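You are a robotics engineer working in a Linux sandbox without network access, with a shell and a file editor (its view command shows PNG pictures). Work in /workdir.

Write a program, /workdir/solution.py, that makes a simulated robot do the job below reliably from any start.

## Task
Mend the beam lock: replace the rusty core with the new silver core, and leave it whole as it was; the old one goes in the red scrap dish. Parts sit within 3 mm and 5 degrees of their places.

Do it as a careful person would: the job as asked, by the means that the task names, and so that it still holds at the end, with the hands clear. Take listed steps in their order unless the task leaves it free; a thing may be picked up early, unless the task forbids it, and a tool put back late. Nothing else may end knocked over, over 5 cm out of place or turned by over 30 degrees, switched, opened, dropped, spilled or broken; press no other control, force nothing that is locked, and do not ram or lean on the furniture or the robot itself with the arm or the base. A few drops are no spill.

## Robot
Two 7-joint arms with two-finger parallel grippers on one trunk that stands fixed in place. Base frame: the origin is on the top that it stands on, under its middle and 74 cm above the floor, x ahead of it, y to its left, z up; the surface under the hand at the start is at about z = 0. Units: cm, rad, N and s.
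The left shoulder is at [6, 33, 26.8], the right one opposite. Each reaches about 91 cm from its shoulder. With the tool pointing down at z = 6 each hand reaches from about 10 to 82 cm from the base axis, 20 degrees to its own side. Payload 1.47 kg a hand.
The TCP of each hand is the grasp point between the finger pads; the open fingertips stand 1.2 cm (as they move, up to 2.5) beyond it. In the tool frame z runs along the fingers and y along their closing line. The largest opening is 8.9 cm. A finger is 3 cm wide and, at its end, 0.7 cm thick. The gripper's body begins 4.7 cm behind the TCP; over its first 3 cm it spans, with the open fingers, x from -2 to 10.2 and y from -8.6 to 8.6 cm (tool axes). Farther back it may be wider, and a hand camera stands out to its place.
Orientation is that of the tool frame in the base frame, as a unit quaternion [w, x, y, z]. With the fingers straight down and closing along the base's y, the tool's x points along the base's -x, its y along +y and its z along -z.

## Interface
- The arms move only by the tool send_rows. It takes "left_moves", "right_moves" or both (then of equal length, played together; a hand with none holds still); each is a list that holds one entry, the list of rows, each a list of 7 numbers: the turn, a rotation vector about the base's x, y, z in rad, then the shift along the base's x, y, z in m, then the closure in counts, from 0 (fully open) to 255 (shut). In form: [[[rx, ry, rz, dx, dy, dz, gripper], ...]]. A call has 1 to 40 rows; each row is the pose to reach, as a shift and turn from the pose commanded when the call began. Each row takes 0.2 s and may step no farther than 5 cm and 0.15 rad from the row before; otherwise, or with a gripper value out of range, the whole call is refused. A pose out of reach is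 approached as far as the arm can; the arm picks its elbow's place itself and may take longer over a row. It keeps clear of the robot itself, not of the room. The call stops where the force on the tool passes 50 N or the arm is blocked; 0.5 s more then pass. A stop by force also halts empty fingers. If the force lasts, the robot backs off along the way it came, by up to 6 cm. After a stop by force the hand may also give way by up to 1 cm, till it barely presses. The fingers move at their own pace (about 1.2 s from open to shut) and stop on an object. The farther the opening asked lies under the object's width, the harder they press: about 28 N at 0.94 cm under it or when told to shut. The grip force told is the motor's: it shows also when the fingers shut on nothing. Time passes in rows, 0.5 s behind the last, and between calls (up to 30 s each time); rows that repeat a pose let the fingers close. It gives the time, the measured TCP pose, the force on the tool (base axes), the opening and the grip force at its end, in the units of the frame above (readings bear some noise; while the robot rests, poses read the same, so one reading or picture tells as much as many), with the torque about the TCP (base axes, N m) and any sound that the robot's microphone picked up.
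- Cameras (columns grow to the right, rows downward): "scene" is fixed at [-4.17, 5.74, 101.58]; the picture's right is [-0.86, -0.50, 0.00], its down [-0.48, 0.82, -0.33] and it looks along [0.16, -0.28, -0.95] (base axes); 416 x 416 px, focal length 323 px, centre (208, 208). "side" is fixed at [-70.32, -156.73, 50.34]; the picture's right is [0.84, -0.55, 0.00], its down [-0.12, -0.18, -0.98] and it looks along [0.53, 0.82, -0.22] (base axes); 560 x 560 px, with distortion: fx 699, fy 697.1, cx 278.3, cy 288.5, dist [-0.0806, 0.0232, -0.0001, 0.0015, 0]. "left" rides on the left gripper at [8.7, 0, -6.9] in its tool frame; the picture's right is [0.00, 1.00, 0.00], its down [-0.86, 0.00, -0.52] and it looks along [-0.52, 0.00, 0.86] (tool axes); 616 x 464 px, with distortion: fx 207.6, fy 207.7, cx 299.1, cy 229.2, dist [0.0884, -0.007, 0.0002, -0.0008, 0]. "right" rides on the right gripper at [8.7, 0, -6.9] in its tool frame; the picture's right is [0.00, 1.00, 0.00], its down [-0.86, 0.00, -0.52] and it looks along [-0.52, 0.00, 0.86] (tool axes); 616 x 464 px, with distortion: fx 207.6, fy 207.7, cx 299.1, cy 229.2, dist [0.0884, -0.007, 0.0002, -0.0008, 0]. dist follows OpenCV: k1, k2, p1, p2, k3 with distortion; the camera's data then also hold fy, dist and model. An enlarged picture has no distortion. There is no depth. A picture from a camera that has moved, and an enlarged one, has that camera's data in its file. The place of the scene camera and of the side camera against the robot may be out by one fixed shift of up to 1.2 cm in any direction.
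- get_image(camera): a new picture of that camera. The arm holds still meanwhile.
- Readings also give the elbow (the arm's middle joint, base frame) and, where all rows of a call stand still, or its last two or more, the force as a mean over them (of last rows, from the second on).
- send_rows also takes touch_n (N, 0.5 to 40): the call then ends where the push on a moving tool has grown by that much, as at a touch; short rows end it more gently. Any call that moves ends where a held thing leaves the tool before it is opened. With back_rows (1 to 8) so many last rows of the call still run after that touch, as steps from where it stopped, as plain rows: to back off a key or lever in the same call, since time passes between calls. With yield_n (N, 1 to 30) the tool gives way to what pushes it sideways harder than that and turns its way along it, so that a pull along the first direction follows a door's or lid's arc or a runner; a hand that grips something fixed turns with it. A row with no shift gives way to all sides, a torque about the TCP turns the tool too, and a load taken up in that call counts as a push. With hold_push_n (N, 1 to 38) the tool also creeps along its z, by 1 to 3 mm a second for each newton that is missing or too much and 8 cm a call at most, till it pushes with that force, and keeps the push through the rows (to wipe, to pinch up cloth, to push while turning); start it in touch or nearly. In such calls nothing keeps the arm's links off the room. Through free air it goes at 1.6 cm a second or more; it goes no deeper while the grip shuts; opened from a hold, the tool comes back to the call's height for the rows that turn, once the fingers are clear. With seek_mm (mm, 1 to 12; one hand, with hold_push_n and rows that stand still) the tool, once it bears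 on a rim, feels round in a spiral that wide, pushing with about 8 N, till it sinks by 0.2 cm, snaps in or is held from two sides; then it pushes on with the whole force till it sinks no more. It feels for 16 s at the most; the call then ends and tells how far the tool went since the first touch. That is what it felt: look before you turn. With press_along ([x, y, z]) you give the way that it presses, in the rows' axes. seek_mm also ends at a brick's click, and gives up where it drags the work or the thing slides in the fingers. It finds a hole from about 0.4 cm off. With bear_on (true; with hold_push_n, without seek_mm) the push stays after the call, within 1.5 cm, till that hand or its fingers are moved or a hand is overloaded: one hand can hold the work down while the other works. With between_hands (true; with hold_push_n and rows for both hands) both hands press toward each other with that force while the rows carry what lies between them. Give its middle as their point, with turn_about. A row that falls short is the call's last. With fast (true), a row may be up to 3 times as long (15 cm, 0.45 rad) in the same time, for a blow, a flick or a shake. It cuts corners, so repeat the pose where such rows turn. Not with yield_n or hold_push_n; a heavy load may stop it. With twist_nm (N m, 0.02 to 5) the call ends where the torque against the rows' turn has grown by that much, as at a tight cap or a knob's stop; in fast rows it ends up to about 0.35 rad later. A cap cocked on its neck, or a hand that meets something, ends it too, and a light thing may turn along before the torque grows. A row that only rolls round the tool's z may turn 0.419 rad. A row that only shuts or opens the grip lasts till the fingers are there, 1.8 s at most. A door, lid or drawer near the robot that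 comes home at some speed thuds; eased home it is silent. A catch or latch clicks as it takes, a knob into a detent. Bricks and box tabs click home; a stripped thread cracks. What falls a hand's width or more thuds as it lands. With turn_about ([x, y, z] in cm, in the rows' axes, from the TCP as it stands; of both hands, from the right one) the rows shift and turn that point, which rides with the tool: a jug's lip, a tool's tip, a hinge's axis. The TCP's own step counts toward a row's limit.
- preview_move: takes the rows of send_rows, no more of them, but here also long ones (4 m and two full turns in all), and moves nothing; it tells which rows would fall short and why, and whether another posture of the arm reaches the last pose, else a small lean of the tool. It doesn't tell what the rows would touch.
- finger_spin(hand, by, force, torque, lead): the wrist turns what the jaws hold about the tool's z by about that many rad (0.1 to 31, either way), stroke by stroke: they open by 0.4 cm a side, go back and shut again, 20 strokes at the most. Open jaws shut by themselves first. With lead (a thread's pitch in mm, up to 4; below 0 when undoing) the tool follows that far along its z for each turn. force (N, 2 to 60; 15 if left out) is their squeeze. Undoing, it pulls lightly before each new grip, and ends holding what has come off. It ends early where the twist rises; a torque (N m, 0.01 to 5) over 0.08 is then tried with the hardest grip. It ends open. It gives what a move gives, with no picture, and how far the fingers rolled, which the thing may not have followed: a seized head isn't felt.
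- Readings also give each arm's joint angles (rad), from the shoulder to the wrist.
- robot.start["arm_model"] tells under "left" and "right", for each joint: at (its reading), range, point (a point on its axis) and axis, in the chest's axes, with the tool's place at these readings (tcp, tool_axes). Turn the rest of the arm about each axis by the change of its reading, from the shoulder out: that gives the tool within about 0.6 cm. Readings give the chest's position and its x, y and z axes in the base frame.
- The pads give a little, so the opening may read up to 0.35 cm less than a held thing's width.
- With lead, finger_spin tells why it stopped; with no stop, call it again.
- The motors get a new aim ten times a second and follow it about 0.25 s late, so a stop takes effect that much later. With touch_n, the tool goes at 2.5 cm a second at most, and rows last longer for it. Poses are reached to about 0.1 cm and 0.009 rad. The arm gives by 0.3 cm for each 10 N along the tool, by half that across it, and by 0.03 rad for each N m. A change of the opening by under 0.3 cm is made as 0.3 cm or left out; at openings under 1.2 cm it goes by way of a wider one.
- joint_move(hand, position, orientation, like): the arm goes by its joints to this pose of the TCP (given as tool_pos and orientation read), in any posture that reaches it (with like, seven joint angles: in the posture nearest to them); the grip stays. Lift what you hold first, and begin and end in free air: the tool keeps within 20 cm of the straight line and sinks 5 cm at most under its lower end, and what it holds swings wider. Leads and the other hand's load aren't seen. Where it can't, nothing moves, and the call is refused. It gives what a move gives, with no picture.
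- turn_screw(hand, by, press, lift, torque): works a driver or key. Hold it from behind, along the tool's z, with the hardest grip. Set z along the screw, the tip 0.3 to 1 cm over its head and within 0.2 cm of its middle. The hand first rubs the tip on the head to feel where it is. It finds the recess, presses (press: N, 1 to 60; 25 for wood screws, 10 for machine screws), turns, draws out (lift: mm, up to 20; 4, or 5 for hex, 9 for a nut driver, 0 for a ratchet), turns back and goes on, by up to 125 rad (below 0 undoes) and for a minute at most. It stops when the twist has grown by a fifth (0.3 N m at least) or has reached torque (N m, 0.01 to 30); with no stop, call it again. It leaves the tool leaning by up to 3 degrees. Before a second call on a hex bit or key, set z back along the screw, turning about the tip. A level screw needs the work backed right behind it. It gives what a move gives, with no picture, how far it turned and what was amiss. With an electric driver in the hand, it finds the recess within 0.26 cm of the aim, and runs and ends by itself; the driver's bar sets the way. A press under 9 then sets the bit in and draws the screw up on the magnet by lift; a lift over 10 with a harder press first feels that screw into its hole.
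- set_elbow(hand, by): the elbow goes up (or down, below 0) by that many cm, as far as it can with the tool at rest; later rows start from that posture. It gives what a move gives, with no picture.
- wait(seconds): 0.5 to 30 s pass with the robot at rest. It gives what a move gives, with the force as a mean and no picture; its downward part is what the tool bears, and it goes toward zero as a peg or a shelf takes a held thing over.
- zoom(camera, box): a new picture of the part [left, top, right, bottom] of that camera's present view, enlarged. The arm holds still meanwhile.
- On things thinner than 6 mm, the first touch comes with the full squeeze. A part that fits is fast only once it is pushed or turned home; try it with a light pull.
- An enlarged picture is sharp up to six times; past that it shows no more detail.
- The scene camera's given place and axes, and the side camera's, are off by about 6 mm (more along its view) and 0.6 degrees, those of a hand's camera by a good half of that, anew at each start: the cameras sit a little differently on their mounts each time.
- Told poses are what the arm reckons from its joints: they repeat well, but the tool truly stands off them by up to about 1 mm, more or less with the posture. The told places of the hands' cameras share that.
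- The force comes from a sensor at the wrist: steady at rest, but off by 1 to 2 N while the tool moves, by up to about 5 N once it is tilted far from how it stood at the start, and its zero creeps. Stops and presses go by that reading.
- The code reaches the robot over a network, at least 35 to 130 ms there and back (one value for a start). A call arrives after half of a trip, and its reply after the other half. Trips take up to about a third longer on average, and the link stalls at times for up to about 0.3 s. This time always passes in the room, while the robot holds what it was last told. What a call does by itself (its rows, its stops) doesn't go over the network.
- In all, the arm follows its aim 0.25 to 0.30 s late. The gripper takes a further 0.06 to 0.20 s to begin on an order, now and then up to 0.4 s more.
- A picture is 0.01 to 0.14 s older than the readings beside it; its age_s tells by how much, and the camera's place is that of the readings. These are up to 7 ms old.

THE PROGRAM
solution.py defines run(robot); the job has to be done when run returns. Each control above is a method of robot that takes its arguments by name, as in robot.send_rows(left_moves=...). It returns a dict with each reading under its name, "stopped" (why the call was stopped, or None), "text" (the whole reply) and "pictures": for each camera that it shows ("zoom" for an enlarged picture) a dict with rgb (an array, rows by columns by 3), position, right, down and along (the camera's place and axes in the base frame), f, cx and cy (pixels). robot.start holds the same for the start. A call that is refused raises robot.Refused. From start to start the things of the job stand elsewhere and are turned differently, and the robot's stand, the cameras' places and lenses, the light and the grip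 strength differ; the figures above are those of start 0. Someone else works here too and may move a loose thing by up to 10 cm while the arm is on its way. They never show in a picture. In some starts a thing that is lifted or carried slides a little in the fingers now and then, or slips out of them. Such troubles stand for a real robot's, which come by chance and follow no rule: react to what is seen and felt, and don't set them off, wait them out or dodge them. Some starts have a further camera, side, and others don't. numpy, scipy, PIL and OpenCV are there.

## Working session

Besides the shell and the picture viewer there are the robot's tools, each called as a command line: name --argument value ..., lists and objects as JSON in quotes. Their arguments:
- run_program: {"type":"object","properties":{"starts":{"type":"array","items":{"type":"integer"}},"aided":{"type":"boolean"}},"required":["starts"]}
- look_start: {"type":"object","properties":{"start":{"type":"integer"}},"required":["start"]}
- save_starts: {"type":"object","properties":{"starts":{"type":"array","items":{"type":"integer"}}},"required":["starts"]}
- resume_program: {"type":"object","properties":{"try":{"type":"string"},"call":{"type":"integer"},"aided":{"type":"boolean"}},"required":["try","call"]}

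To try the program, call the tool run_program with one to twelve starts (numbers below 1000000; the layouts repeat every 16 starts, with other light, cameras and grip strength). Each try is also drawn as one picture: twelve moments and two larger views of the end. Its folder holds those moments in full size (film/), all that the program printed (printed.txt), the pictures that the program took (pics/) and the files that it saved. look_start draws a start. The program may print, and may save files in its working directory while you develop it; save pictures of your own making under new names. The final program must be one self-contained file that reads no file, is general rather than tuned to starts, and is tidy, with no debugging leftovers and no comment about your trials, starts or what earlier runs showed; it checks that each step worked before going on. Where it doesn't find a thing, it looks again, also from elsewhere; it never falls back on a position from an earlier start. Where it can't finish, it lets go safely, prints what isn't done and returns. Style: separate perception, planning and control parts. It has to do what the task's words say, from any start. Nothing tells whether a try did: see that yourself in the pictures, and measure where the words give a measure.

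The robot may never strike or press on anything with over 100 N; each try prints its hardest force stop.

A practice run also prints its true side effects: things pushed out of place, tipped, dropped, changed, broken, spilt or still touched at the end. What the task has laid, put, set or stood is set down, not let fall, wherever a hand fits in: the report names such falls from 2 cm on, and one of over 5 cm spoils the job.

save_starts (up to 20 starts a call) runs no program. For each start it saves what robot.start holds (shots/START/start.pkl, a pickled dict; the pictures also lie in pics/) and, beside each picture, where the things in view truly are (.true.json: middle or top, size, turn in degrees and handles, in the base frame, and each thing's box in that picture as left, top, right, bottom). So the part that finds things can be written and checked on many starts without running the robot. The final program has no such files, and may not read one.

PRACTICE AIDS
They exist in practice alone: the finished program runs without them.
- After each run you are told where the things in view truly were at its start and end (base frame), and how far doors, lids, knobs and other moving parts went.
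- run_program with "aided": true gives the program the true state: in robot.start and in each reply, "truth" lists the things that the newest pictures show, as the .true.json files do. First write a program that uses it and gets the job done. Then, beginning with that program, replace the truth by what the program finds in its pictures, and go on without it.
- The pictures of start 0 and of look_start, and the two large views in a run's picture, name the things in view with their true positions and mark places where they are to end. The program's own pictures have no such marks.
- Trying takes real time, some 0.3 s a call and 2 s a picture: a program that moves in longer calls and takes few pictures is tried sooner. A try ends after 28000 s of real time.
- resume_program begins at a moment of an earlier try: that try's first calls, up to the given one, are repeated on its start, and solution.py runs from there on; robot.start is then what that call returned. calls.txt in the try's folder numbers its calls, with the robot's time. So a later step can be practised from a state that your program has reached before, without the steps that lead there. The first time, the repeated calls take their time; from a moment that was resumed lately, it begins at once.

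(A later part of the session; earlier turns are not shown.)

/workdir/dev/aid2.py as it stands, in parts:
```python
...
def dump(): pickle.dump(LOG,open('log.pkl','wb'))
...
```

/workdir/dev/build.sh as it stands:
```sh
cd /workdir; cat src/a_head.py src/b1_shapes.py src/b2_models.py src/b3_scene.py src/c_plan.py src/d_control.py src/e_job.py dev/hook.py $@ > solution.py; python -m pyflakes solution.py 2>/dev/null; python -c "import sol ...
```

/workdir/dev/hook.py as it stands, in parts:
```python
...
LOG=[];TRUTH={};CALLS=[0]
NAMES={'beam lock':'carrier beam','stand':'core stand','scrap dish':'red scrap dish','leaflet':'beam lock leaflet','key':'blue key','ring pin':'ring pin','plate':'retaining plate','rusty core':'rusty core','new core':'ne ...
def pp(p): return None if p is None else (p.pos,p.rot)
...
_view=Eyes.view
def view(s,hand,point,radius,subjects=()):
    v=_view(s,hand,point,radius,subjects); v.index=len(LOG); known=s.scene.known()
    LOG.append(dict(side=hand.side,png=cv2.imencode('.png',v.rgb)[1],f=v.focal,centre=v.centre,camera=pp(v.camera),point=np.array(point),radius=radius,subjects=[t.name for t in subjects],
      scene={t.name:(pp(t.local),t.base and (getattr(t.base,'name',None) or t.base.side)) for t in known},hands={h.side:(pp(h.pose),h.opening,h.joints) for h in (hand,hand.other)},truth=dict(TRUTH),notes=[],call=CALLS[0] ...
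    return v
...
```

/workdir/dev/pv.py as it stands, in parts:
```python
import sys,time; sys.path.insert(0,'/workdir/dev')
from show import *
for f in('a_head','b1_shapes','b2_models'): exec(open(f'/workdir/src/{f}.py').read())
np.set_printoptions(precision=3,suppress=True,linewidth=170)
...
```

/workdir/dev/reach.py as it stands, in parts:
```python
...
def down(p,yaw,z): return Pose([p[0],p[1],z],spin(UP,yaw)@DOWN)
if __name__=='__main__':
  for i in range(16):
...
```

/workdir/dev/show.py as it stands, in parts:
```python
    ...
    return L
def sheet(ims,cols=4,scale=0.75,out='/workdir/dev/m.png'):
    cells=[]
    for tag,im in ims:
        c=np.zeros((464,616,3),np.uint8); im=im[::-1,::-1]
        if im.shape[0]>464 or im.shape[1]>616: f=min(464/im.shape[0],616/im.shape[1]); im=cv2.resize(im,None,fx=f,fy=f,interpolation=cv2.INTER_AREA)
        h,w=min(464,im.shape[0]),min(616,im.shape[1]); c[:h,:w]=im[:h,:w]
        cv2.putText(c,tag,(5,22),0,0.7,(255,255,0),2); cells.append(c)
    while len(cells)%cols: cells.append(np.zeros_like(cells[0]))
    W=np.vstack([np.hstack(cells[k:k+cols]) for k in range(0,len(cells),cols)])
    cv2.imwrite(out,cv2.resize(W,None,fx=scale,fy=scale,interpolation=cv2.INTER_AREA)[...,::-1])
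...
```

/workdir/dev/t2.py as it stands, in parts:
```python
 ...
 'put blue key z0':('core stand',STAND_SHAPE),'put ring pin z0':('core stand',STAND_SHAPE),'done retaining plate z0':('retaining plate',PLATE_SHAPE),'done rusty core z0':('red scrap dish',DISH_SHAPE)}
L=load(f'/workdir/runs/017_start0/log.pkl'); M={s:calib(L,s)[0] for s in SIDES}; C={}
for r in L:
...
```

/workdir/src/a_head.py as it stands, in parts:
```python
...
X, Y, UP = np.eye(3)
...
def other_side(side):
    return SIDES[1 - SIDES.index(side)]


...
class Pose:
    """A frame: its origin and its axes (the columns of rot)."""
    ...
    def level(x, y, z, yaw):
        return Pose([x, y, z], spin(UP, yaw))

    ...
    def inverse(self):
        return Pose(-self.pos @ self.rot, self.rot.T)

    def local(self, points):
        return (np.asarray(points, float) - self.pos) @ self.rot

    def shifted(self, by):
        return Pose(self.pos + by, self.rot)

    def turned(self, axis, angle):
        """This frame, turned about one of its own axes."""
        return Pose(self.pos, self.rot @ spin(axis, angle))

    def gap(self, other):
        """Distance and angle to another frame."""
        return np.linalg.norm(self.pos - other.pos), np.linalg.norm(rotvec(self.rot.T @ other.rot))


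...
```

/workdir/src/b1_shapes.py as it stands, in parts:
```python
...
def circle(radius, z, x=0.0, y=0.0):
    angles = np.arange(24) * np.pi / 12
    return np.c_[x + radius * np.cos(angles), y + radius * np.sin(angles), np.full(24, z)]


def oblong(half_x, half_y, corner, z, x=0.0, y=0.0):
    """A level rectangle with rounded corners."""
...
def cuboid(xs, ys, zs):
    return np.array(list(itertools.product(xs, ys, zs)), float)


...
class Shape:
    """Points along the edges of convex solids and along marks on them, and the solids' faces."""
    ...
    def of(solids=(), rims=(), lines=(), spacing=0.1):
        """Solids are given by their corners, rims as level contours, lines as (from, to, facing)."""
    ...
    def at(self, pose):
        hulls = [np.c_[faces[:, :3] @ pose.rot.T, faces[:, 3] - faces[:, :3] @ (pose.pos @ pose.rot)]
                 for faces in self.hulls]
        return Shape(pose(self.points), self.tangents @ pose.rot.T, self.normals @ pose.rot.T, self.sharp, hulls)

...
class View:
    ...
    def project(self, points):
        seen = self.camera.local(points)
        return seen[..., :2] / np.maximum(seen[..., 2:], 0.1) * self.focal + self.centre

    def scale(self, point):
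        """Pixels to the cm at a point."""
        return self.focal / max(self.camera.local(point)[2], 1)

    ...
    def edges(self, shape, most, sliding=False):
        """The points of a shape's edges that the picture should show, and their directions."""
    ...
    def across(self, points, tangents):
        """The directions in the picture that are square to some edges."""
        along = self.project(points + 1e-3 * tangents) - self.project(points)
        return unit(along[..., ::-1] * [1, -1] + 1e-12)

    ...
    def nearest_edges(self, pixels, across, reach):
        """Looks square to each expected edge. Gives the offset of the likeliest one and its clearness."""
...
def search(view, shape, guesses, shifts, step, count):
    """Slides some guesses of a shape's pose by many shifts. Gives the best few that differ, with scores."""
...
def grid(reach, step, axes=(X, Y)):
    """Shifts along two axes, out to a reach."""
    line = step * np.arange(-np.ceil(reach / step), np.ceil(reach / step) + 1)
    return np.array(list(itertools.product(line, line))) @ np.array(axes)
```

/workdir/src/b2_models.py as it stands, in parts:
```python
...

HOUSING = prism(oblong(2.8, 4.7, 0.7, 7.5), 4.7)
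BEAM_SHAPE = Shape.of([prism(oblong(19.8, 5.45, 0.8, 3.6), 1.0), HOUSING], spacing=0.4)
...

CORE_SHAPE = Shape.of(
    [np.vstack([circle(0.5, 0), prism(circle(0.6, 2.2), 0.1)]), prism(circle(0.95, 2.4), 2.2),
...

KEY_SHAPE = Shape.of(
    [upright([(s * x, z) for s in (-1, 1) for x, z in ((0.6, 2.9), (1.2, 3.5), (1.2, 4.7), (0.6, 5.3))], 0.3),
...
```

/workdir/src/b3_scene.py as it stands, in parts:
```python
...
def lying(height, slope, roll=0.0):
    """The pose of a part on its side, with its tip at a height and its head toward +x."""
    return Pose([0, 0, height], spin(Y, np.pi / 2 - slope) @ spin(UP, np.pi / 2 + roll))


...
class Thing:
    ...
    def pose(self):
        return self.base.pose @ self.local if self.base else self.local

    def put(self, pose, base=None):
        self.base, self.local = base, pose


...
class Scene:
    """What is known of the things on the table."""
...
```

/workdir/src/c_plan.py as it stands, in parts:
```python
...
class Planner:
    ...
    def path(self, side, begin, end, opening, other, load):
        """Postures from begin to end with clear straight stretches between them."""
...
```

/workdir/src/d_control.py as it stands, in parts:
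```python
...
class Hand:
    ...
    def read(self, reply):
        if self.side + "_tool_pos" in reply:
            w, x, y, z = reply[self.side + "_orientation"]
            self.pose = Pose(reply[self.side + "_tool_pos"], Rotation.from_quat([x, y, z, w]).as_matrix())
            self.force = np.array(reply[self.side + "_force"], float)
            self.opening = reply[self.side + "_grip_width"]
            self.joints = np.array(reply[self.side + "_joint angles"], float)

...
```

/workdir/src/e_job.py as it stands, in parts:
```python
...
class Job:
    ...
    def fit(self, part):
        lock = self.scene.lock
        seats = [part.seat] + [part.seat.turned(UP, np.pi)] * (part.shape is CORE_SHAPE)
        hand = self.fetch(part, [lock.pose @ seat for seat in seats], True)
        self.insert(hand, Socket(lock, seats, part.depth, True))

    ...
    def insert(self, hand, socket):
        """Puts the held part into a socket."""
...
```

run_program --starts '[168,169,170,171,172,173,174,175]' --aided true

```text
start 168: the program ran to its end; ended at 86 s after 75 calls; force stops 0; side effects: none; picture: runs/020_start168/film.png
truly, at the start (base frame, cm): carrier beam middle [24.5, -13.6, 4.2], turned -88.0 degrees; new silver core middle [26.2, 21.5, 0.9], turned 129.0 degrees; retaining plate middle [24.5, -13.6, 8.1], turned -88.0 degrees; ring pin middle [27.3, -13.5, 8.5], turned -88.0 degrees; blue key middle [24.5, -13.6, 8.8], turned -88.0 degrees; rusty core middle [24.5, -13.6, 6.9], turned -88.0 degrees; scrap dish top [20.0, -44.1, 0.4], turned -98.0 degrees; beam lock leaflet middle [45.5, -9.2, 13.3], turned -88.0 degrees; red scrap dish middle [20.0, -44.1, 1.5], turned -98.0 degrees; green t-shirt middle [31.3, -74.7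, 4.1], its own corners (two of the hem, then the upper outer ends) [[44.4, -74.8, 0.3], [29.7, -77.1, 0.2], [40.9, -64.2, 0.1], [39.8, -81.4, 0.1]], the middle of its top edge [18.2, -72.1, 0.8], 13% lying open
truly, at the end (base frame, cm): carrier beam middle [24.5, -13.6, 4.2], turned -88.0 degrees; new silver core middle [26.2, 21.5, 0.9], turned 129.0 degrees; retaining plate middle [24.5, -13.6, 8.1], turned -88.0 degrees; ring pin middle [27.3, -13.5, 8.5], turned -88.0 degrees; blue key middle [24.5, -13.6, 8.8], turned -88.0 degrees; rusty core middle [24.5, -13.6, 6.9], turned -88.0 degrees; scrap dish top [20.0, -44.1, 0.4], turned -98.0 degrees; core stand middle [20.5, 16.1, 1.2], turned -77.0 degrees; beam lock leaflet middle [45.5, -9.2, 13.3], turned -88.0 degrees
 cpu 3

start 169: the program ran to its end; ended at 80 s after 72 calls; force stops 0; side effects: none; picture: runs/020_start169/film.png
truly, at the start (base frame, cm): carrier beam middle [16.5, -4.7, 4.2], turned -90.0 degrees; new silver core middle [18.1, 36.3, 0.9], turned -94.0 degrees; retaining plate middle [16.5, -4.7, 8.1], turned -90.0 degrees; ring pin middle [19.3, -4.7, 8.5], turned -90.0 degrees; blue key middle [16.5, -4.7, 8.8], turned -90.0 degrees; scrap dish top [20.6, -33.5, 0.4], turned -96.0 degrees; beam lock leaflet middle [41.4, 1.0, 13.3], turned -91.0 degrees; core stand middle [20.4, 26.1, 1.2], turned -70.0 degrees; red scrap dish middle [20.6, -33.5, 1.5], turned -96.0 degrees
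truly, at the end (base frame, cm): carrier beam middle [16.5, -4.7, 4.2], turned -90.0 degrees; new silver core middle [18.1, 36.3, 0.9], turned -94.0 degrees; retaining plate middle [16.5, -4.7, 8.1], turned -90.0 degrees; ring pin middle [19.3, -4.7, 8.5], turned -90.0 degrees; blue key middle [16.5, -4.7, 8.8], turned -90.0 degrees; scrap dish top [20.6, -33.5, 0.4], turned -96.0 degrees; core stand middle [20.4, 26.1, 1.2], turned -70.0 degrees; beam lock leaflet middle [41.4, 1.0, 13.3], turned -91.0 degrees
 cpu 3

start 170: the program ran to its end; ended at 86 s after 76 calls; force stops 0; side effects: none; picture: runs/020_start170/film.png
truly, at the start (base frame, cm): carrier beam middle [22.2, 16.9, 4.2], turned -95.0 degrees; new silver core middle [18.6, 56.1, 0.8], turned 100.0 degrees; retaining plate middle [22.2, 16.9, 8.1], turned -95.0 degrees; ring pin middle [25.0, 16.7, 8.5], turned -95.0 degrees; blue key middle [22.2, 16.9, 8.8], turned -95.0 degrees; rusty core middle [22.2, 16.9, 6.9], turned -95.0 degrees; scrap dish top [13.2, -16.5, 0.4], turned -75.0 degrees; beam lock leaflet middle [43.7, 11.4, 13.3], turned -96.0 degrees; core stand middle [19.3, 48.6, 1.2], turned -83.0 degrees
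truly, at the end (base frame, cm): carrier beam middle [22.2, 16.9, 4.2], turned -95.0 degrees; new silver core middle [18.6, 56.1, 0.8], turned 100.0 degrees; retaining plate middle [22.2, 16.9, 8.1], turned -95.0 degrees; ring pin middle [25.0, 16.7, 8.5], turned -95.0 degrees; blue key middle [22.2, 16.9, 8.8], turned -95.0 degrees; scrap dish top [13.2, -16.5, 0.4], turned -75.0 degrees; core stand middle [19.3, 48.6, 1.2], turned -83.0 degrees; core set box middle [23.5, 53.5, -31.3], turned -90.0 degrees; green t-shirt middle [31.3, -44.7, 4.1], its own corners (two of the hem, then the upper outer ends) [[44.4, -44.8, 0.3], [29.7, -47.1, 0.2], [40.9, -34.2, 0.1], [39.8, -51.4, 0.1]], the middle of its top edge [18.2, -42.1, 0.8], 13% lying open
 cpu 3

start 171: the program ran to its end; ended at 85 s after 78 calls; force stops 0; side effects: none; picture: runs/020_start171/film.png
truly, at the start (base frame, cm): carrier beam middle [20.9, -23.7, 4.2], turned -85.0 degrees; new silver core middle [24.2, 8.0, 1.8], turned -86.0 degrees; retaining plate middle [20.9, -23.7, 8.1], turned -85.0 degrees; ring pin middle [23.7, -23.4, 8.5], turned -85.0 degrees; blue key middle [20.9, -23.7, 8.8], turned -85.0 degrees; rusty core middle [20.9, -23.7, 6.9], turned -85.0 degrees; scrap dish top [12.8, -56.4, 0.4], turned -119.0 degrees; beam lock leaflet middle [45.8, -27.0, 13.3], turned -78.0 degrees; core stand middle [20.7, 8.7, 1.2], turned -97.0 degrees; red scrap dish middle [12.8, -56.4, 1.5], turned -119.0 degrees
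truly, at the end (base frame, cm): carrier beam middle [20.9, -23.7, 4.2], turned -85.0 degrees; new silver core middle [24.2, 8.0, 1.8], turned -86.0 degrees; retaining plate middle [20.9, -23.7, 8.1], turned -85.0 degrees; ring pin middle [23.7, -23.4, 8.5], turned -85.0 degrees; blue key middle [20.9, -23.7, 8.8], turned -85.0 degrees; scrap dish top [12.8, -56.4, 0.4], turned -119.0 degrees; core stand middle [20.7, 8.7, 1.2], turned -97.0 degrees; beam lock leaflet middle [45.8, -27.0, 13.3], turned -78.0 degrees
 cpu 3

start 172: the program ran to its end; ended at 84 s after 79 calls; force stops 0; side effects: none; picture: runs/020_start172/film.png
truly, at the start (base frame, cm): carrier beam middle [21.7, -24.9, 4.2], turned -80.0 degrees; new silver core middle [26.1, 8.6, 0.9], turned -84.0 degrees; retaining plate middle [21.7, -24.9, 8.1], turned -80.0 degrees; ring pin middle [24.5, -24.4, 8.5], turned -80.0 degrees; blue key middle [21.7, -24.9, 8.8], turned -80.0 degrees; rusty core middle [21.7, -24.9, 6.9], turned -80.0 degrees; scrap dish top [15.0, -55.3, 0.4], turned -66.0 degrees; beam lock leaflet middle [44.9, -29.6, 13.3], turned -98.0 degrees; red scrap dish middle [15.0, -55.3, 1.5], turned -66.0 degrees
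truly, at the end (base frame, cm): carrier beam middle [21.7, -24.9, 4.2], turned -80.0 degrees; new silver core middle [26.1, 8.6, 0.9], turned -84.0 degrees; retaining plate middle [21.7, -24.9, 8.1], turned -80.0 degrees; ring pin middle [24.5, -24.4, 8.5], turned -80.0 degrees; blue key middle [21.7, -24.9, 8.8], turned -80.0 degrees; scrap dish top [15.0, -55.3, 0.4], turned -66.0 degrees; core stand middle [17.0, 5.9, 1.2], turned -105.0 degrees; beam lock leaflet middle [44.9, -29.6, 13.3], turned -98.0 degrees
 cpu 3

start 173: the program ran to its end; ended at 73 s after 71 calls; force stops 0; side effects: none; picture: runs/020_start173/film.png
truly, at the start (base frame, cm): carrier beam middle [20.1, 17.5, 4.2], turned -96.0 degrees; new silver core middle [21.8, 56.3, 0.9], turned 111.0 degrees; retaining plate middle [20.1, 17.5, 8.1], turned -96.0 degrees; ring pin middle [22.9, 17.2, 8.5], turned -96.0 degrees; blue key middle [20.1, 17.5, 8.8], turned -96.0 degrees; rusty core middle [20.1, 17.5, 6.9], turned -96.0 degrees; scrap dish top [20.2, -13.5, 0.4], turned -63.0 degrees; beam lock leaflet middle [43.3, 11.1, 13.3], turned -102.0 degrees; core stand middle [17.6, 48.9, 1.2], turned -100.0 degrees; red scrap dish middle [20.2, -13.5, 1.5], turned -63.0 degrees
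truly, at the end (base frame, cm): carrier beam middle [20.1, 17.5, 4.2], turned -96.0 degrees; new silver core middle [21.8, 56.3, 0.9], turned 111.0 degrees; retaining plate middle [20.1, 17.5, 8.1], turned -96.0 degrees; ring pin middle [22.9, 17.2, 8.5], turned -96.0 degrees; blue key middle [20.1, 17.5, 8.8], turned -96.0 degrees; rusty core middle [20.1, 17.5, 6.9], turned -96.0 degrees; scrap dish top [20.2, -13.5, 0.4], turned -63.0 degrees; core stand middle [17.6, 48.9, 1.2], turned -100.0 degrees; core set box middle [23.5, 53.5, -31.3], turned -90.0 degrees; green t-shirt middle [31.3, -44.7, 4.1], its own corners (two of the hem, then the upper outer ends) [[44.4, -44.8, 0.3], [29.7, -47.1, 0.2], [40.9, -34.2, 0.1], [39.8, -51.4, 0.1]], the middle of its top edge [18.2, -42.1, 0.8], 13% lying open
 cpu 3

start 174: the program ran to its end; ended at 81 s after 79 calls; force stops 0; side effects: none; picture: runs/020_start174/film.png
truly, at the start (base frame, cm): carrier beam middle [15.6, -3.8, 4.2], turned -88.0 degrees; new silver core middle [21.1, 35.0, 0.8], turned -98.0 degrees; retaining plate middle [15.6, -3.8, 8.1], turned -88.0 degrees; ring pin middle [18.4, -3.7, 8.5], turned -88.0 degrees; blue key middle [15.6, -3.8, 8.8], turned -88.0 degrees; rusty core middle [15.6, -3.8, 6.9], turned -88.0 degrees; scrap dish top [20.8, -34.8, 0.4], turned -97.0 degrees; beam lock leaflet middle [39.9, 0.4, 13.3], turned -81.0 degrees; red scrap dish middle [20.8, -34.8, 1.5], turned -97.0 degrees; core stand middle [18.5, 26.5, 1.2], turned -90.0 degrees
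truly, at the end (base frame, cm): carrier beam middle [15.6, -3.8, 4.2], turned -88.0 degrees; new silver core middle [21.1, 35.0, 0.8], turned -98.0 degrees; retaining plate middle [15.6, -3.8, 8.1], turned -88.0 degrees; ring pin middle [18.4, -3.7, 8.5], turned -88.0 degrees; blue key middle [15.6, -3.8, 8.8], turned -88.0 degrees; rusty core middle [15.6, -3.8, 6.9], turned -88.0 degrees; scrap dish top [20.8, -34.8, 0.4], turned -97.0 degrees; core stand middle [18.5, 26.5, 1.2], turned -90.0 degrees; beam lock leaflet middle [39.9, 0.4, 13.3], turned -81.0 degrees
 cpu 3

start 175: the program ran to its end; ended at 79 s after 79 calls; force stops 0; side effects: none; picture: runs/020_start175/film.png
truly, at the start (base frame, cm): carrier beam middle [18.4, 6.0, 4.2], turned -77.0 degrees; new silver core middle [19.2, 43.4, 1.8], turned -32.0 degrees; retaining plate middle [18.4, 6.0, 8.1], turned -77.0 degrees; ring pin middle [21.1, 6.6, 8.5], turned -77.0 degrees; blue key middle [18.4, 6.0, 8.8], turned -77.0 degrees; rusty core middle [18.4, 6.0, 6.9], turned -77.0 degrees; scrap dish top [20.5, -27.7, 0.4], turned -71.0 degrees; beam lock leaflet middle [43.7, 10.8, 13.3], turned -103.0 degrees; core stand middle [18.7, 37.2, 1.2], turned -82.0 degrees
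truly, at the end (base frame, cm): carrier beam middle [18.4, 6.0, 4.2], turned -77.0 degrees; new silver core middle [19.2, 43.4, 1.8], turned -32.0 degrees; retaining plate middle [18.4, 6.0, 8.1], turned -77.0 degrees; ring pin middle [21.1, 6.6, 8.5], turned -77.0 degrees; blue key middle [18.4, 6.0, 8.8], turned -77.0 degrees; rusty core middle [18.4, 6.0, 6.9], turned -77.0 degrees; scrap dish top [20.5, -27.7, 0.4], turned -71.0 degrees; core stand middle [18.7, 37.2, 1.2], turned -82.0 degrees; beam lock leaflet middle [43.7, 10.8, 13.3], turned -103.0 degrees
 cpu 3
```

```bash
cd /workdir; cat > dev/lv.py <<'EOF'
import sys,time,pickle,glob; sys.path.insert(0,'/workdir/dev')
for f in('a_head','b1_shapes','b2_models','b3_scene','c_plan'): exec(open(f'/workdir/src/{f}.py').read())
np.set_printoptions(precision=2,suppress=True,linewidth=170)
def log(*a): pass
def note(*a): pass
NAMES={'beam lock':'carrier beam','stand':'core stand','scrap dish':'red scrap dish','leaflet':'beam lock leaflet','key':'blue key','ring pin':'ring pin','plate':'retaining plate','rusty core':'rusty core','new core':'new silver core'}
def load(start,run=None):
    d=sorted(glob.glob(f'/workdir/runs/{"*" if run is None else "%03d"%run}_start{start}'))[-1]
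    return pickle.load(open(d+'/log.pkl','rb'))
class H:
    def __init__(s,side,pose,opening,joints): s.side,s.pose,s.opening,s.joints,s.part=side,Pose(*pose),opening,joints,None
def state(r):
    """scene and hand as they were"""
    sc=Scene(); hands={k:H(k,*v) for k,v in r['hands'].items()}
    for h in hands.values(): h.other=hands[other_side(h.side)]
    by={t.name:t for t in sc.things}; by.update(hands)
    for t in sc.things:
        if t.name in r['scene']:
            p,b=r['scene'][t.name]; t.put(Pose(*p),by.get(b))
            if b in hands: hands[b].part=t
    return sc,hands[r['side']],by
def picture(r): return {'rgb':cv2.imdecode(r['png'],1),'f':r['f'],'cx':r['centre'][0],'cy':r['centre'][1]}
class Replay(Eyes):
    """Eyes that see only logged pictures (crops of them for closer views)."""
    def __init__(s,L,i):
        s.r=L[i]; s.scene,s.hand,s.by=state(s.r); s.cam=Pose(*s.r['camera']); s.mounts={s.hand.side:s.hand.pose.inverse()@s.cam}
        s.pool=[r for r in L if r['side']==s.r['side'] and Pose(*r['camera']).gap(s.cam)[0]<0.03 and Pose(*r['camera']).gap(s.cam)[1]<0.003]; s.seen=[]
    def picture(s,hand,point,radius):
        seen=s.cam.local(point); want=min(308*seen[2]/radius,1246); best=None
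        for r in s.pool:
            px=seen[:2]/seen[2]*r['f']+r['centre']; m=min(px.min(),*([616,464]-px))/r['f']*seen[2]
            k=(min(m/radius,0.4),-abs(np.log(r['f']/want)))
            if best is None or k>best[0]: best=(k,r,px)
        _,r,px=best; p=picture(r); z=want/r['f']
        if z>1.25:
            o=np.clip(px*z-[308,232],0,np.array([616,464])*(z-1))
            p=dict(rgb=cv2.warpAffine(p['rgb'],np.array([[z,0,-o[0]],[0,z,-o[1]]]),(616,464),flags=cv2.INTER_CUBIC),f=want,cx=p['cx']*z-o[0],cy=p['cy']*z-o[1])
        return p,hand.pose
def view(r):
    e=Replay([r],0); e.picture=lambda *a:(picture(r),e.hand.pose)
    return e.view(e.hand,r['point'],r['radius'],[e.by[n] for n in r['subjects']])
def lev(r,name,z=0):
    t=r['truth'][NAMES[name]]; return Pose.level(*t['centre'][:2],z,np.radians(t['yaw']))
def draw(v,shape,im=None,col=(255,0,0),n=3000):
    im=v.rgb.copy() if im is None else im
    for x in v.project(v.edges(shape,n)[0]): im[int(round(x[1])),int(round(x[0]))]=col
    return im
def shape_of(n):
    sc=Scene(); t=next(t for t in sc.things if t.name==n['name'])
    return sum((p.shape.at(p.seat) for p in sc.things if p.name in n['fitted']),t.shape)
def crop(v,point,half,im=None):
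    im=v.rgb if im is None else im; c=v.project(point); z=232/(half*v.scale(point))
    return cv2.warpAffine(im,np.array([[z,0,308-z*c[0]],[0,z,232-z*c[1]]]),(616,464),flags=cv2.INTER_CUBIC)
def sheet(items,cols=3,w=616,out='/workdir/dev/m.png'):
    ims=[]
    for t,im in items:
        im=cv2.resize(im,(w,int(w*464/616)),interpolation=cv2.INTER_AREA if w<im.shape[1] else cv2.INTER_CUBIC).copy(); cv2.putText(im,t,(4,14),0,0.5,(255,255,0),1); ims.append(im)
    while len(ims)%cols: ims.append(np.zeros_like(ims[0]))
    cv2.imwrite(out,np.vstack([np.hstack(ims[i:i+cols]) for i in range(0,len(ims),cols)])[...,::-1])
def pic(L,i,over=True):
    r=L[i]; v=view(r); ns=[n for n in r['notes'] if n['pose'] is not None]
    if not(ns and over): return str(i),v.rgb
    n=max(ns,key=lambda n:n['support'])
    return f"{i} {n['tag']} {n['name']} {n['support']:.2f}",draw(v,shape_of(n).at(Pose(*n['pose'])))
if __name__=='__main__':
    items=[]
    for a in sys.argv[1:]:
        if a.endswith(':'): s=a[:-1]; L=load(s)
        else: t,im=pic(L,int(a.rstrip('n')),not a.endswith('n')); items.append((s+':'+t,im))
    sheet(items,min(3,len(items)) if len(items)!=4 else 2,616 if len(items)<5 else 520)
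EOF
cat > dev/x.py <<'EOF'
from lv import *
it=[]
for s in range(160,176):
    L=load(s); r=L[6]; v=view(r); it.append((str(s),crop(v,np.array(r['truth']['new silver core']['centre']),2.1)))
sheet(it,4,460)
EOF
python dev/x.py
```

```text
(no output)
```

View /workdir/dev/m.png

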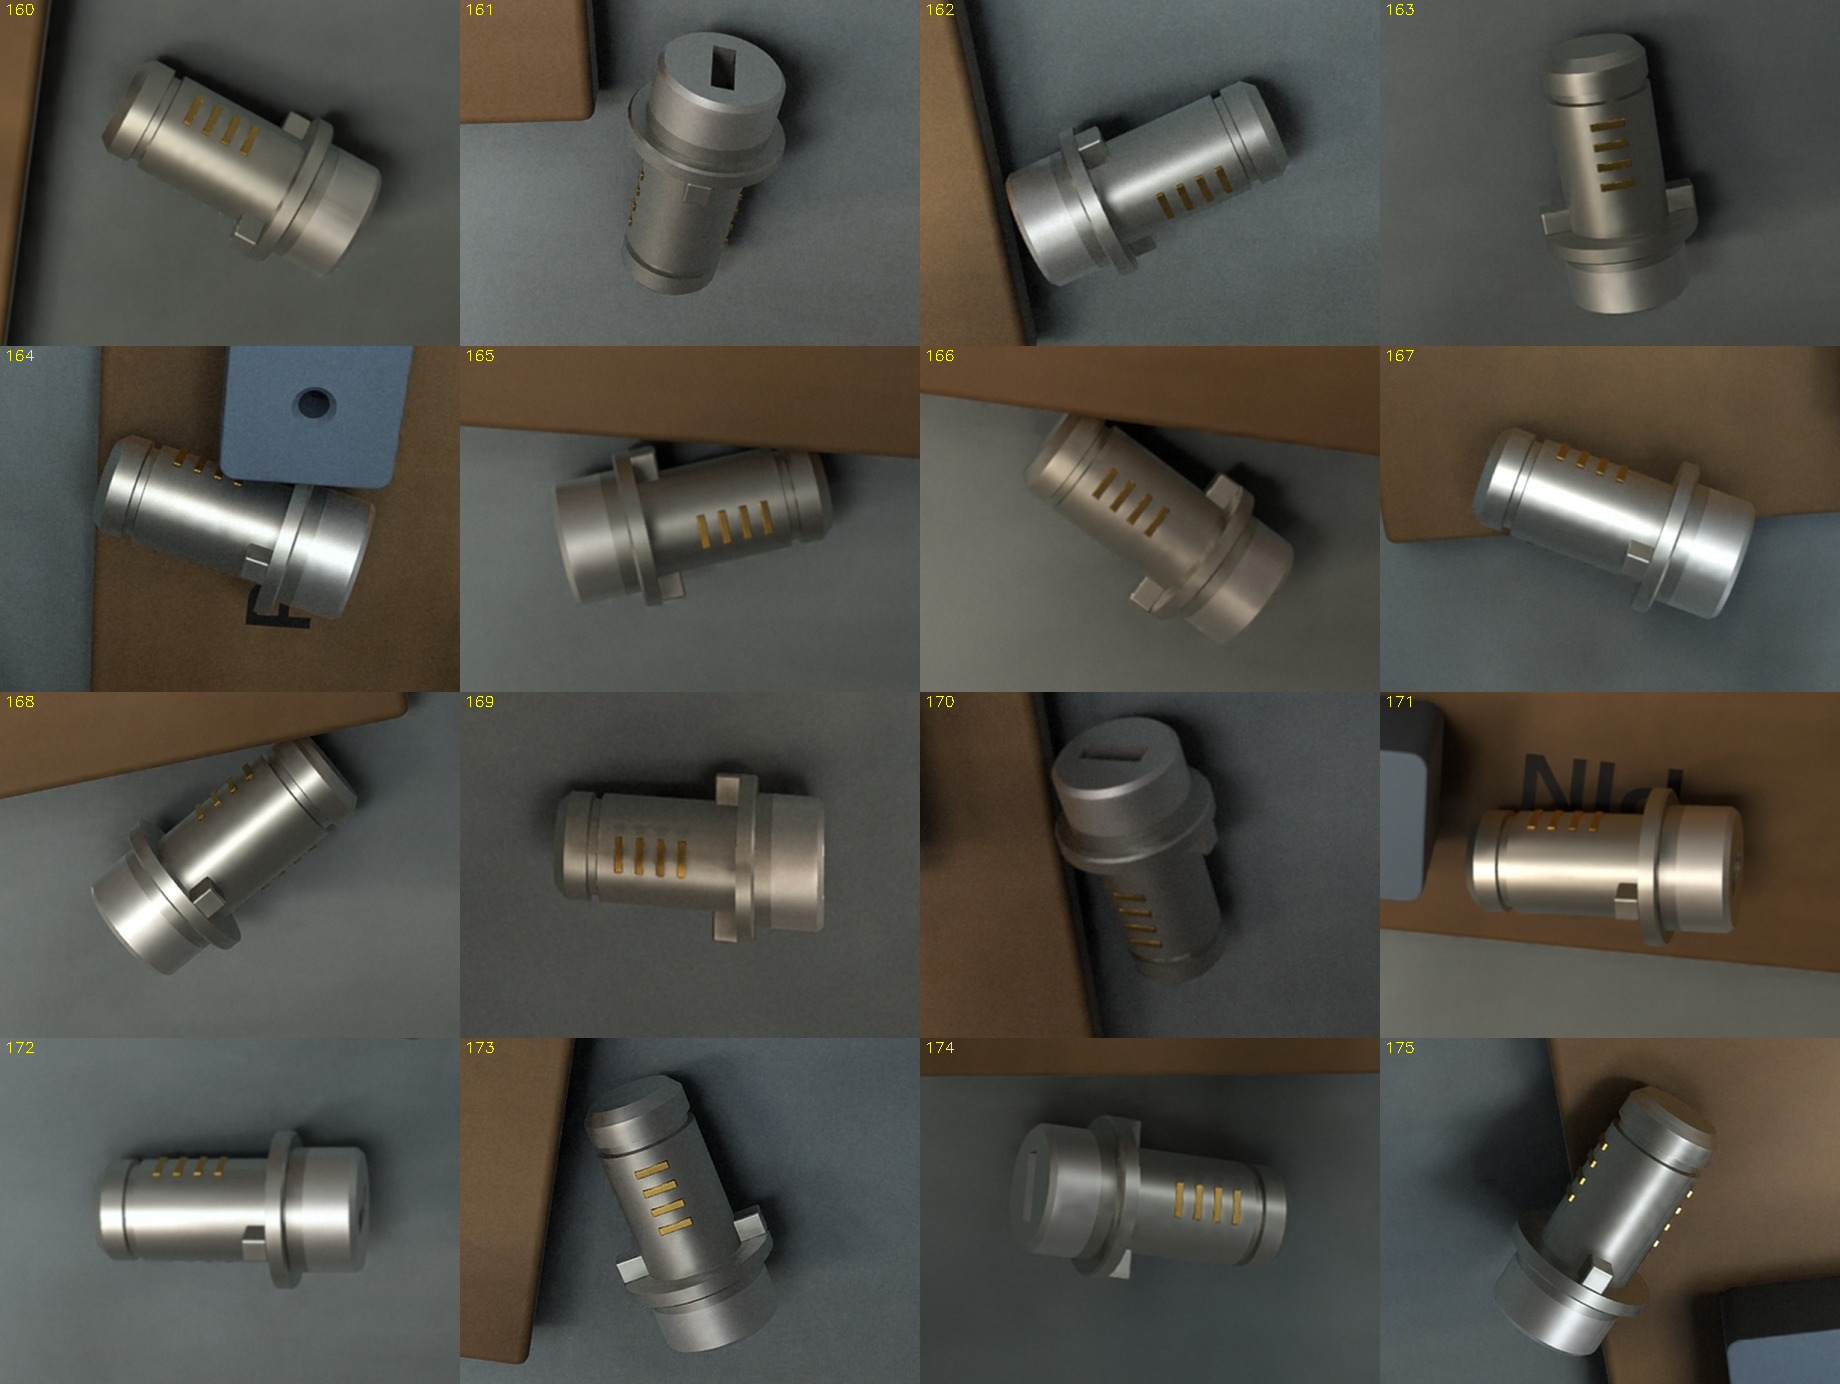

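```bash
cd /workdir; python - <<'EOF'
import re
s=open('src/b2_models.py').read()
a=s.index('CORE_SHAPE ='); b=s.index('KEY_SHAPE =')
s=s[:a]+'''CORE_BARREL = Shape.of(
    [turned_part((0.45, 0), (0.6, 0.15), (0.6, 0.4)), turned_part((0.6, 0.52), (0.6, 2.2)),
     turned_part((0.95, 2.2), (0.95, 2.4)), turned_part((0.75, 2.4), (0.75, 3.1), (0.65, 3.2))], spacing=0.06)

CORE_SHAPE = CORE_BARREL + Shape.of(
    [cuboid((0.55 * s, 0.94 * s), (-0.15, 0.15), (1.93, 2.2)) for s in (-1, 1)], [oblong(0.43, 0.14, 0.01, 3.2)],
    [([-0.21, 0.61 * s, z], [0.21, 0.61 * s, z], s * Y)
     for s in (-1, 1) for k in range(4) for z in (0.7 + 0.25 * k, 0.8 + 0.25 * k)], spacing=0.06)

'''+s[b:]
s=s.replace('''HOUSING = ''','''def turned_part(*profile):
    """A round solid about the z axis, from its radii at some heights."""
    return np.vstack([circle(radius, z) for radius, z in profile])


HOUSING = ''',1)
open('src/b2_models.py','w').write(s)
EOF
cat > dev/tune.py <<'EOF'
from lv import *
import re
def source(name):
    return re.search(r'^'+name+r' = (.*?)\n\n',open('/workdir/src/b2_models.py').read(),re.S|re.M).group(1)
def support(v,shape,sig):
    p,t=v.edges(shape,1500)
    if len(p)<8: return 0
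    miss,clear=v.nearest_edges(v.project(p),v.across(p,t),sig*1.5); return (clear*np.exp(-.5*(miss/sig)**2)).mean()
def tune(name,cases,deltas,sig=1.5,least=0.003):
    src=source(name); lits=[m for m in re.finditer(r'(?<![\w.])\d+\.\d+',src) if 'spacing' not in src[max(0,m.start()-9):m.start()]]
    sh=eval(src); base=np.mean([support(v,sh.at(p),sig) for v,p in cases]); print(name,'base',round(base,3))
    for m in lits:
        x=float(m.group()); sc=[]
        for d in deltas:
            try: sh=eval(src[:m.start()]+repr(round(x+d,3))+src[m.end():]); sc.append(np.mean([support(v,sh.at(p),sig) for v,p in cases]))
            except Exception: sc.append(0)
        k=np.argmax(sc)
        if sc[k]>base+least: print('  ',src[max(0,m.start()-22):m.start()].replace('\n',' ')+'['+m.group()+']'+src[m.end():m.end()+8].replace('\n',' '),'->',round(x+deltas[k],3),'+%.3f'%(sc[k]-base))
EOF
cat > dev/t3.py <<'EOF'
from tune import *
import os
P=pickle.load(open('dev/cores.pkl','rb')) if os.path.exists('dev/cores.pkl') else {}
it=[];C=[]
for s in range(160,176):
    L=load(s); r=L[6]; v=view(r); c=np.array(r['truth']['new silver core']['centre']); g=0.9*(c[2]>1.4)
    if s not in P:
        gs=[]
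        for yaw in np.arange(0,6.28,0.08):
            p=Pose.level(0,0,g,yaw)@lying(0.58,0.164); gs.append(p.shifted((c-p([0,0,1.6]))*[1,1,0]))
        st=search(v,CORE_BARREL,gs,grid(0.24,0.06),0.06,3)
        p,_=max((fit([(v,CORE_BARREL)],q,q@Pose([0,0,1.6]),[.1,.1,.1,.05,.05,0],0.12) for _,q in st),key=lambda e:e[1])
        p=max((p.turned(UP,a) for a in np.arange(0,np.pi,0.04)),key=lambda q:support(v,CORE_SHAPE.at(q),3))
    else: p=Pose(*P[s])
    p,sup=fit([(v,CORE_SHAPE)],p,p@Pose([0,0,1.6]),[.1,.1,.1,.05,.05,.1],0.08); P[s]=(p.pos,p.rot); C.append((v,p))
    print(s,round(sup,2),p([0,0,1.6])-c,round(np.degrees(np.arccos(p.rot[2,2])),1),round((np.degrees(p.yaw)-r['truth']['new silver core']['yaw']+90)%180-90,1),round(p.pos[2]-g,2))
    it.append((str(s),crop(v,c,2.1,draw(v,CORE_SHAPE.at(p)))))
pickle.dump(P,open('dev/cores.pkl','wb'))
sheet(it[:8],4,460)
d=[-.1,-.07,-.045,-.02,.02,.045,.07,.1]
tune('CORE_BARREL',C,d,least=0.002); tune('CORE_SHAPE',C,d,least=0.001)
EOF
python dev/t3.py
```

```text
160 0.61 [-0.16  0.1   0.05] 79.9 -1.8 0.67
161 0.69 [-0.11  0.04  0.21] 80.1 -10.1 0.84
162 0.74 [-0.05 -0.02  0.2 ] 79.5 -19.7 0.71
163 0.58 [-0.01  0.04  0.02] 80.0 69.0 0.64
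164 0.75 [-0.01 -0.04  0.12] 79.4 -72.0 0.73
165 0.7 [-0.11  0.05  0.13] 81.5 -14.9 0.69
166 0.58 [-0.08  0.05  0.16] 80.0 0.7 0.68
167 0.69 [ 0.   -0.07  0.09] 80.1 -72.1 0.72
168 0.65 [-0.2  -0.01 -0.03] 80.0 63.5 0.59
169 0.75 [ 0.02 -0.22 -0.  ] 81.0 16.0 0.65
170 0.63 [-0.23  0.01  0.27] 80.4 0.5 0.8
171 0.65 [-0.09 -0.07  0.13] 79.7 -4.3 0.74
172 0.64 [-0.08  0.    0.1 ] 79.7 -2.8 0.71
173 0.66 [ 0.   -0.14  0.03] 80.3 56.7 0.66
174 0.63 [-0.04 -0.25  0.1 ] 80.5 -1.0 0.63
175 0.69 [-0.07  0.01  0.03] 79.1 -5.2 0.63
CORE_BARREL base 0.674
   , 0.4)), turned_part(([0.6], 0.52), -> 0.62 +0.004
   )), turned_part((0.6, [0.52]), (0.6, -> 0.42 +0.003
   ed_part((0.6, 0.52), ([0.6], 2.2)), -> 0.62 +0.007
   ed_part((0.95, 2.2), ([0.95], 2.4)), -> 0.93 +0.010
   t((0.95, 2.2), (0.95, [2.4])), turn -> 2.38 +0.006
   ed_part((0.75, 2.4), ([0.75], 3.1),  -> 0.73 +0.003
   t((0.75, 2.4), (0.75, [3.1]), (0.65 -> 3.12 +0.015
   , 2.4), (0.75, 3.1), ([0.65], 3.2))] -> 0.695 +0.010
CORE_SHAPE base 0.663
    in (-1, 1)], [oblong([0.43], 0.14,  -> 0.36 +0.001
    0.01, 3.2)],     [([-[0.21], 0.61 * -> 0.11 +0.002
   -0.21, 0.61 * s, z], [[0.21], 0.61 * -> 0.11 +0.003
   in range(4) for z in ([0.7] + 0.25  -> 0.745 +0.011
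   ge(4) for z in (0.7 + [0.25] * k, 0. -> 0.27 +0.007
   z in (0.7 + 0.25 * k, [0.8] + 0.25  -> 0.755 +0.011
   0.7 + 0.25 * k, 0.8 + [0.25] * k)],  -> 0.23 +0.006
```

```bash
cd /workdir; python - <<'EOF'
s=open('src/b2_models.py').read()
a=s.index('CORE_BARREL ='); b=s.index('KEY_SHAPE =')
s=s[:a]+'''CORE_BARREL = Shape.of(
    [turned_part((0.45, 0), (0.61, 0.15), (0.61, 0.4)), turned_part((0.61, 0.48), (0.61, 2.2)),
     turned_part((0.93, 2.2), (0.93, 2.39)), turned_part((0.74, 2.4), (0.74, 3.12), (0.67, 3.2))], spacing=0.06)

CORE_SHAPE = CORE_BARREL + Shape.of(
    [cuboid((0.55 * s, 0.93 * s), (-0.15, 0.15), (1.93, 2.2)) for s in (-1, 1)], [oblong(0.42, 0.13, 0.01, 3.2)],
    [([-0.2, 0.62 * s, z], [0.2, 0.62 * s, z], s * Y)
     for s in (-1, 1) for k in range(4) for z in 0.75 + 0.25 * k + np.array([0, 0.08])], spacing=0.06)

'''+s[b:]
open('src/b2_models.py','w').write(s)
EOF
python dev/t3.py | tail -16
```

```text
165 0.72 [-0.14  0.05  0.15] 81.4 -15.3 0.71
166 0.69 [-0.09  0.06  0.17] 80.8 0.8 0.72
167 0.72 [ 0.   -0.08  0.09] 80.6 -72.9 0.73
168 0.7 [-0.21 -0.02 -0.03] 80.1 65.2 0.6
169 0.76 [ 0.03 -0.22 -0.  ] 81.8 14.6 0.67
170 0.71 [-0.26  0.    0.34] 79.4 -0.3 0.85
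171 0.74 [-0.09 -0.06  0.14] 79.4 -4.6 0.75
172 0.73 [-0.08  0.    0.11] 79.3 -1.4 0.72
173 0.71 [-0.05 -0.15  0.11] 82.0 42.9 0.79
174 0.72 [-0.03 -0.24  0.1 ] 80.4 -1.8 0.63
175 0.72 [-0.05  0.    0.08] 80.1 -6.9 0.7
CORE_BARREL base 0.711
   , 0.4)), turned_part(([0.61], 0.48), -> 0.63 +0.002
   ), turned_part((0.61, [0.48]), (0.61 -> 0.41 +0.019
CORE_SHAPE base 0.714
   25 * k + np.array([0, [0.08]])], spa -> 0.01 +0.002
```

View /workdir/dev/m.png

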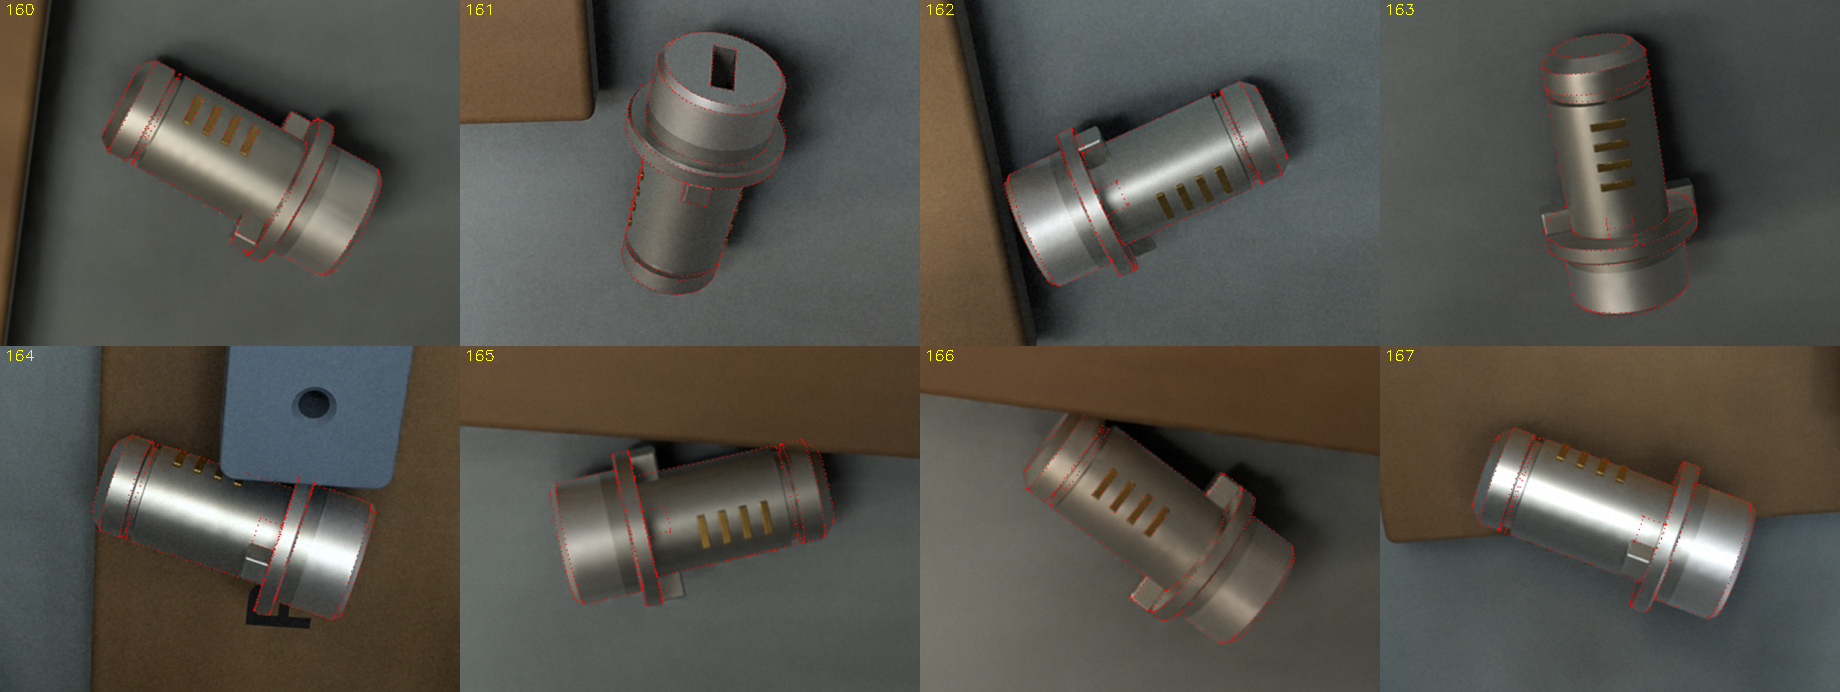

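```bash
cd /workdir; sed -i 's/(0.61, 0.4)), turned_part((0.61, 0.48)/(0.61, 0.41)), turned_part((0.61, 0.55)/' src/b2_models.py; rm dev/cores.pkl; sed -i 's/CORE_SHAPE.at(q),3))/CORE_SHAPE.at(q),2))/; s/sheet(it\[:8\],4,460)/sheet([it[k] for k in (2,3,5,9,13,14)],3,616)/' dev/t3.py; python dev/t3.py
```

```text
160 0.75 [-0.18  0.09  0.06] 80.8 -0.6 0.7
161 0.76 [-0.14  0.04  0.27] 78.8 -7.8 0.85
162 0.78 [-0.04 -0.01  0.19] 80.6 -0.7 0.73
163 0.69 [-0.08  0.03  0.12] 81.6 0.4 0.78
164 0.79 [-0.01 -0.05  0.14] 79.6 -72.3 0.75
165 0.76 [-0.13  0.05  0.15] 81.7 0.1 0.72
166 0.71 [-0.11  0.05  0.2 ] 80.9 0.6 0.74
167 0.76 [ 0.   -0.09  0.1 ] 80.5 13.4 0.73
168 0.76 [-0.22 -0.02 -0.01] 80.1 6.5 0.62
169 0.78 [ 0.03 -0.19 -0.02] 82.1 -0.2 0.65
170 0.71 [-0.27  0.    0.36] 79.5 -0.3 0.87
171 0.75 [-0.09 -0.06  0.14] 79.4 -5.6 0.75
172 0.73 [-0.08  0.    0.11] 79.4 2.1 0.71
173 0.76 [-0.07 -0.15  0.13] 81.6 0.4 0.8
174 0.72 [-0.04 -0.28  0.13] 80.6 -0.3 0.67
175 0.75 [-0.03 -0.    0.1 ] 80.0 -4.9 0.73
CORE_BARREL base 0.737
   ((0.61, 0.55), (0.61, [2.2])),      -> 2.3 +0.003
CORE_SHAPE base 0.747
   , 3.2)],     [([-0.2, [0.62] * s, z] -> 0.6 +0.001
   , 0.62 * s, z], [0.2, [0.62] * s, z] -> 0.6 +0.001
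   25 * k + np.array([0, [0.08]])], spa -> 0.01 +0.003
```

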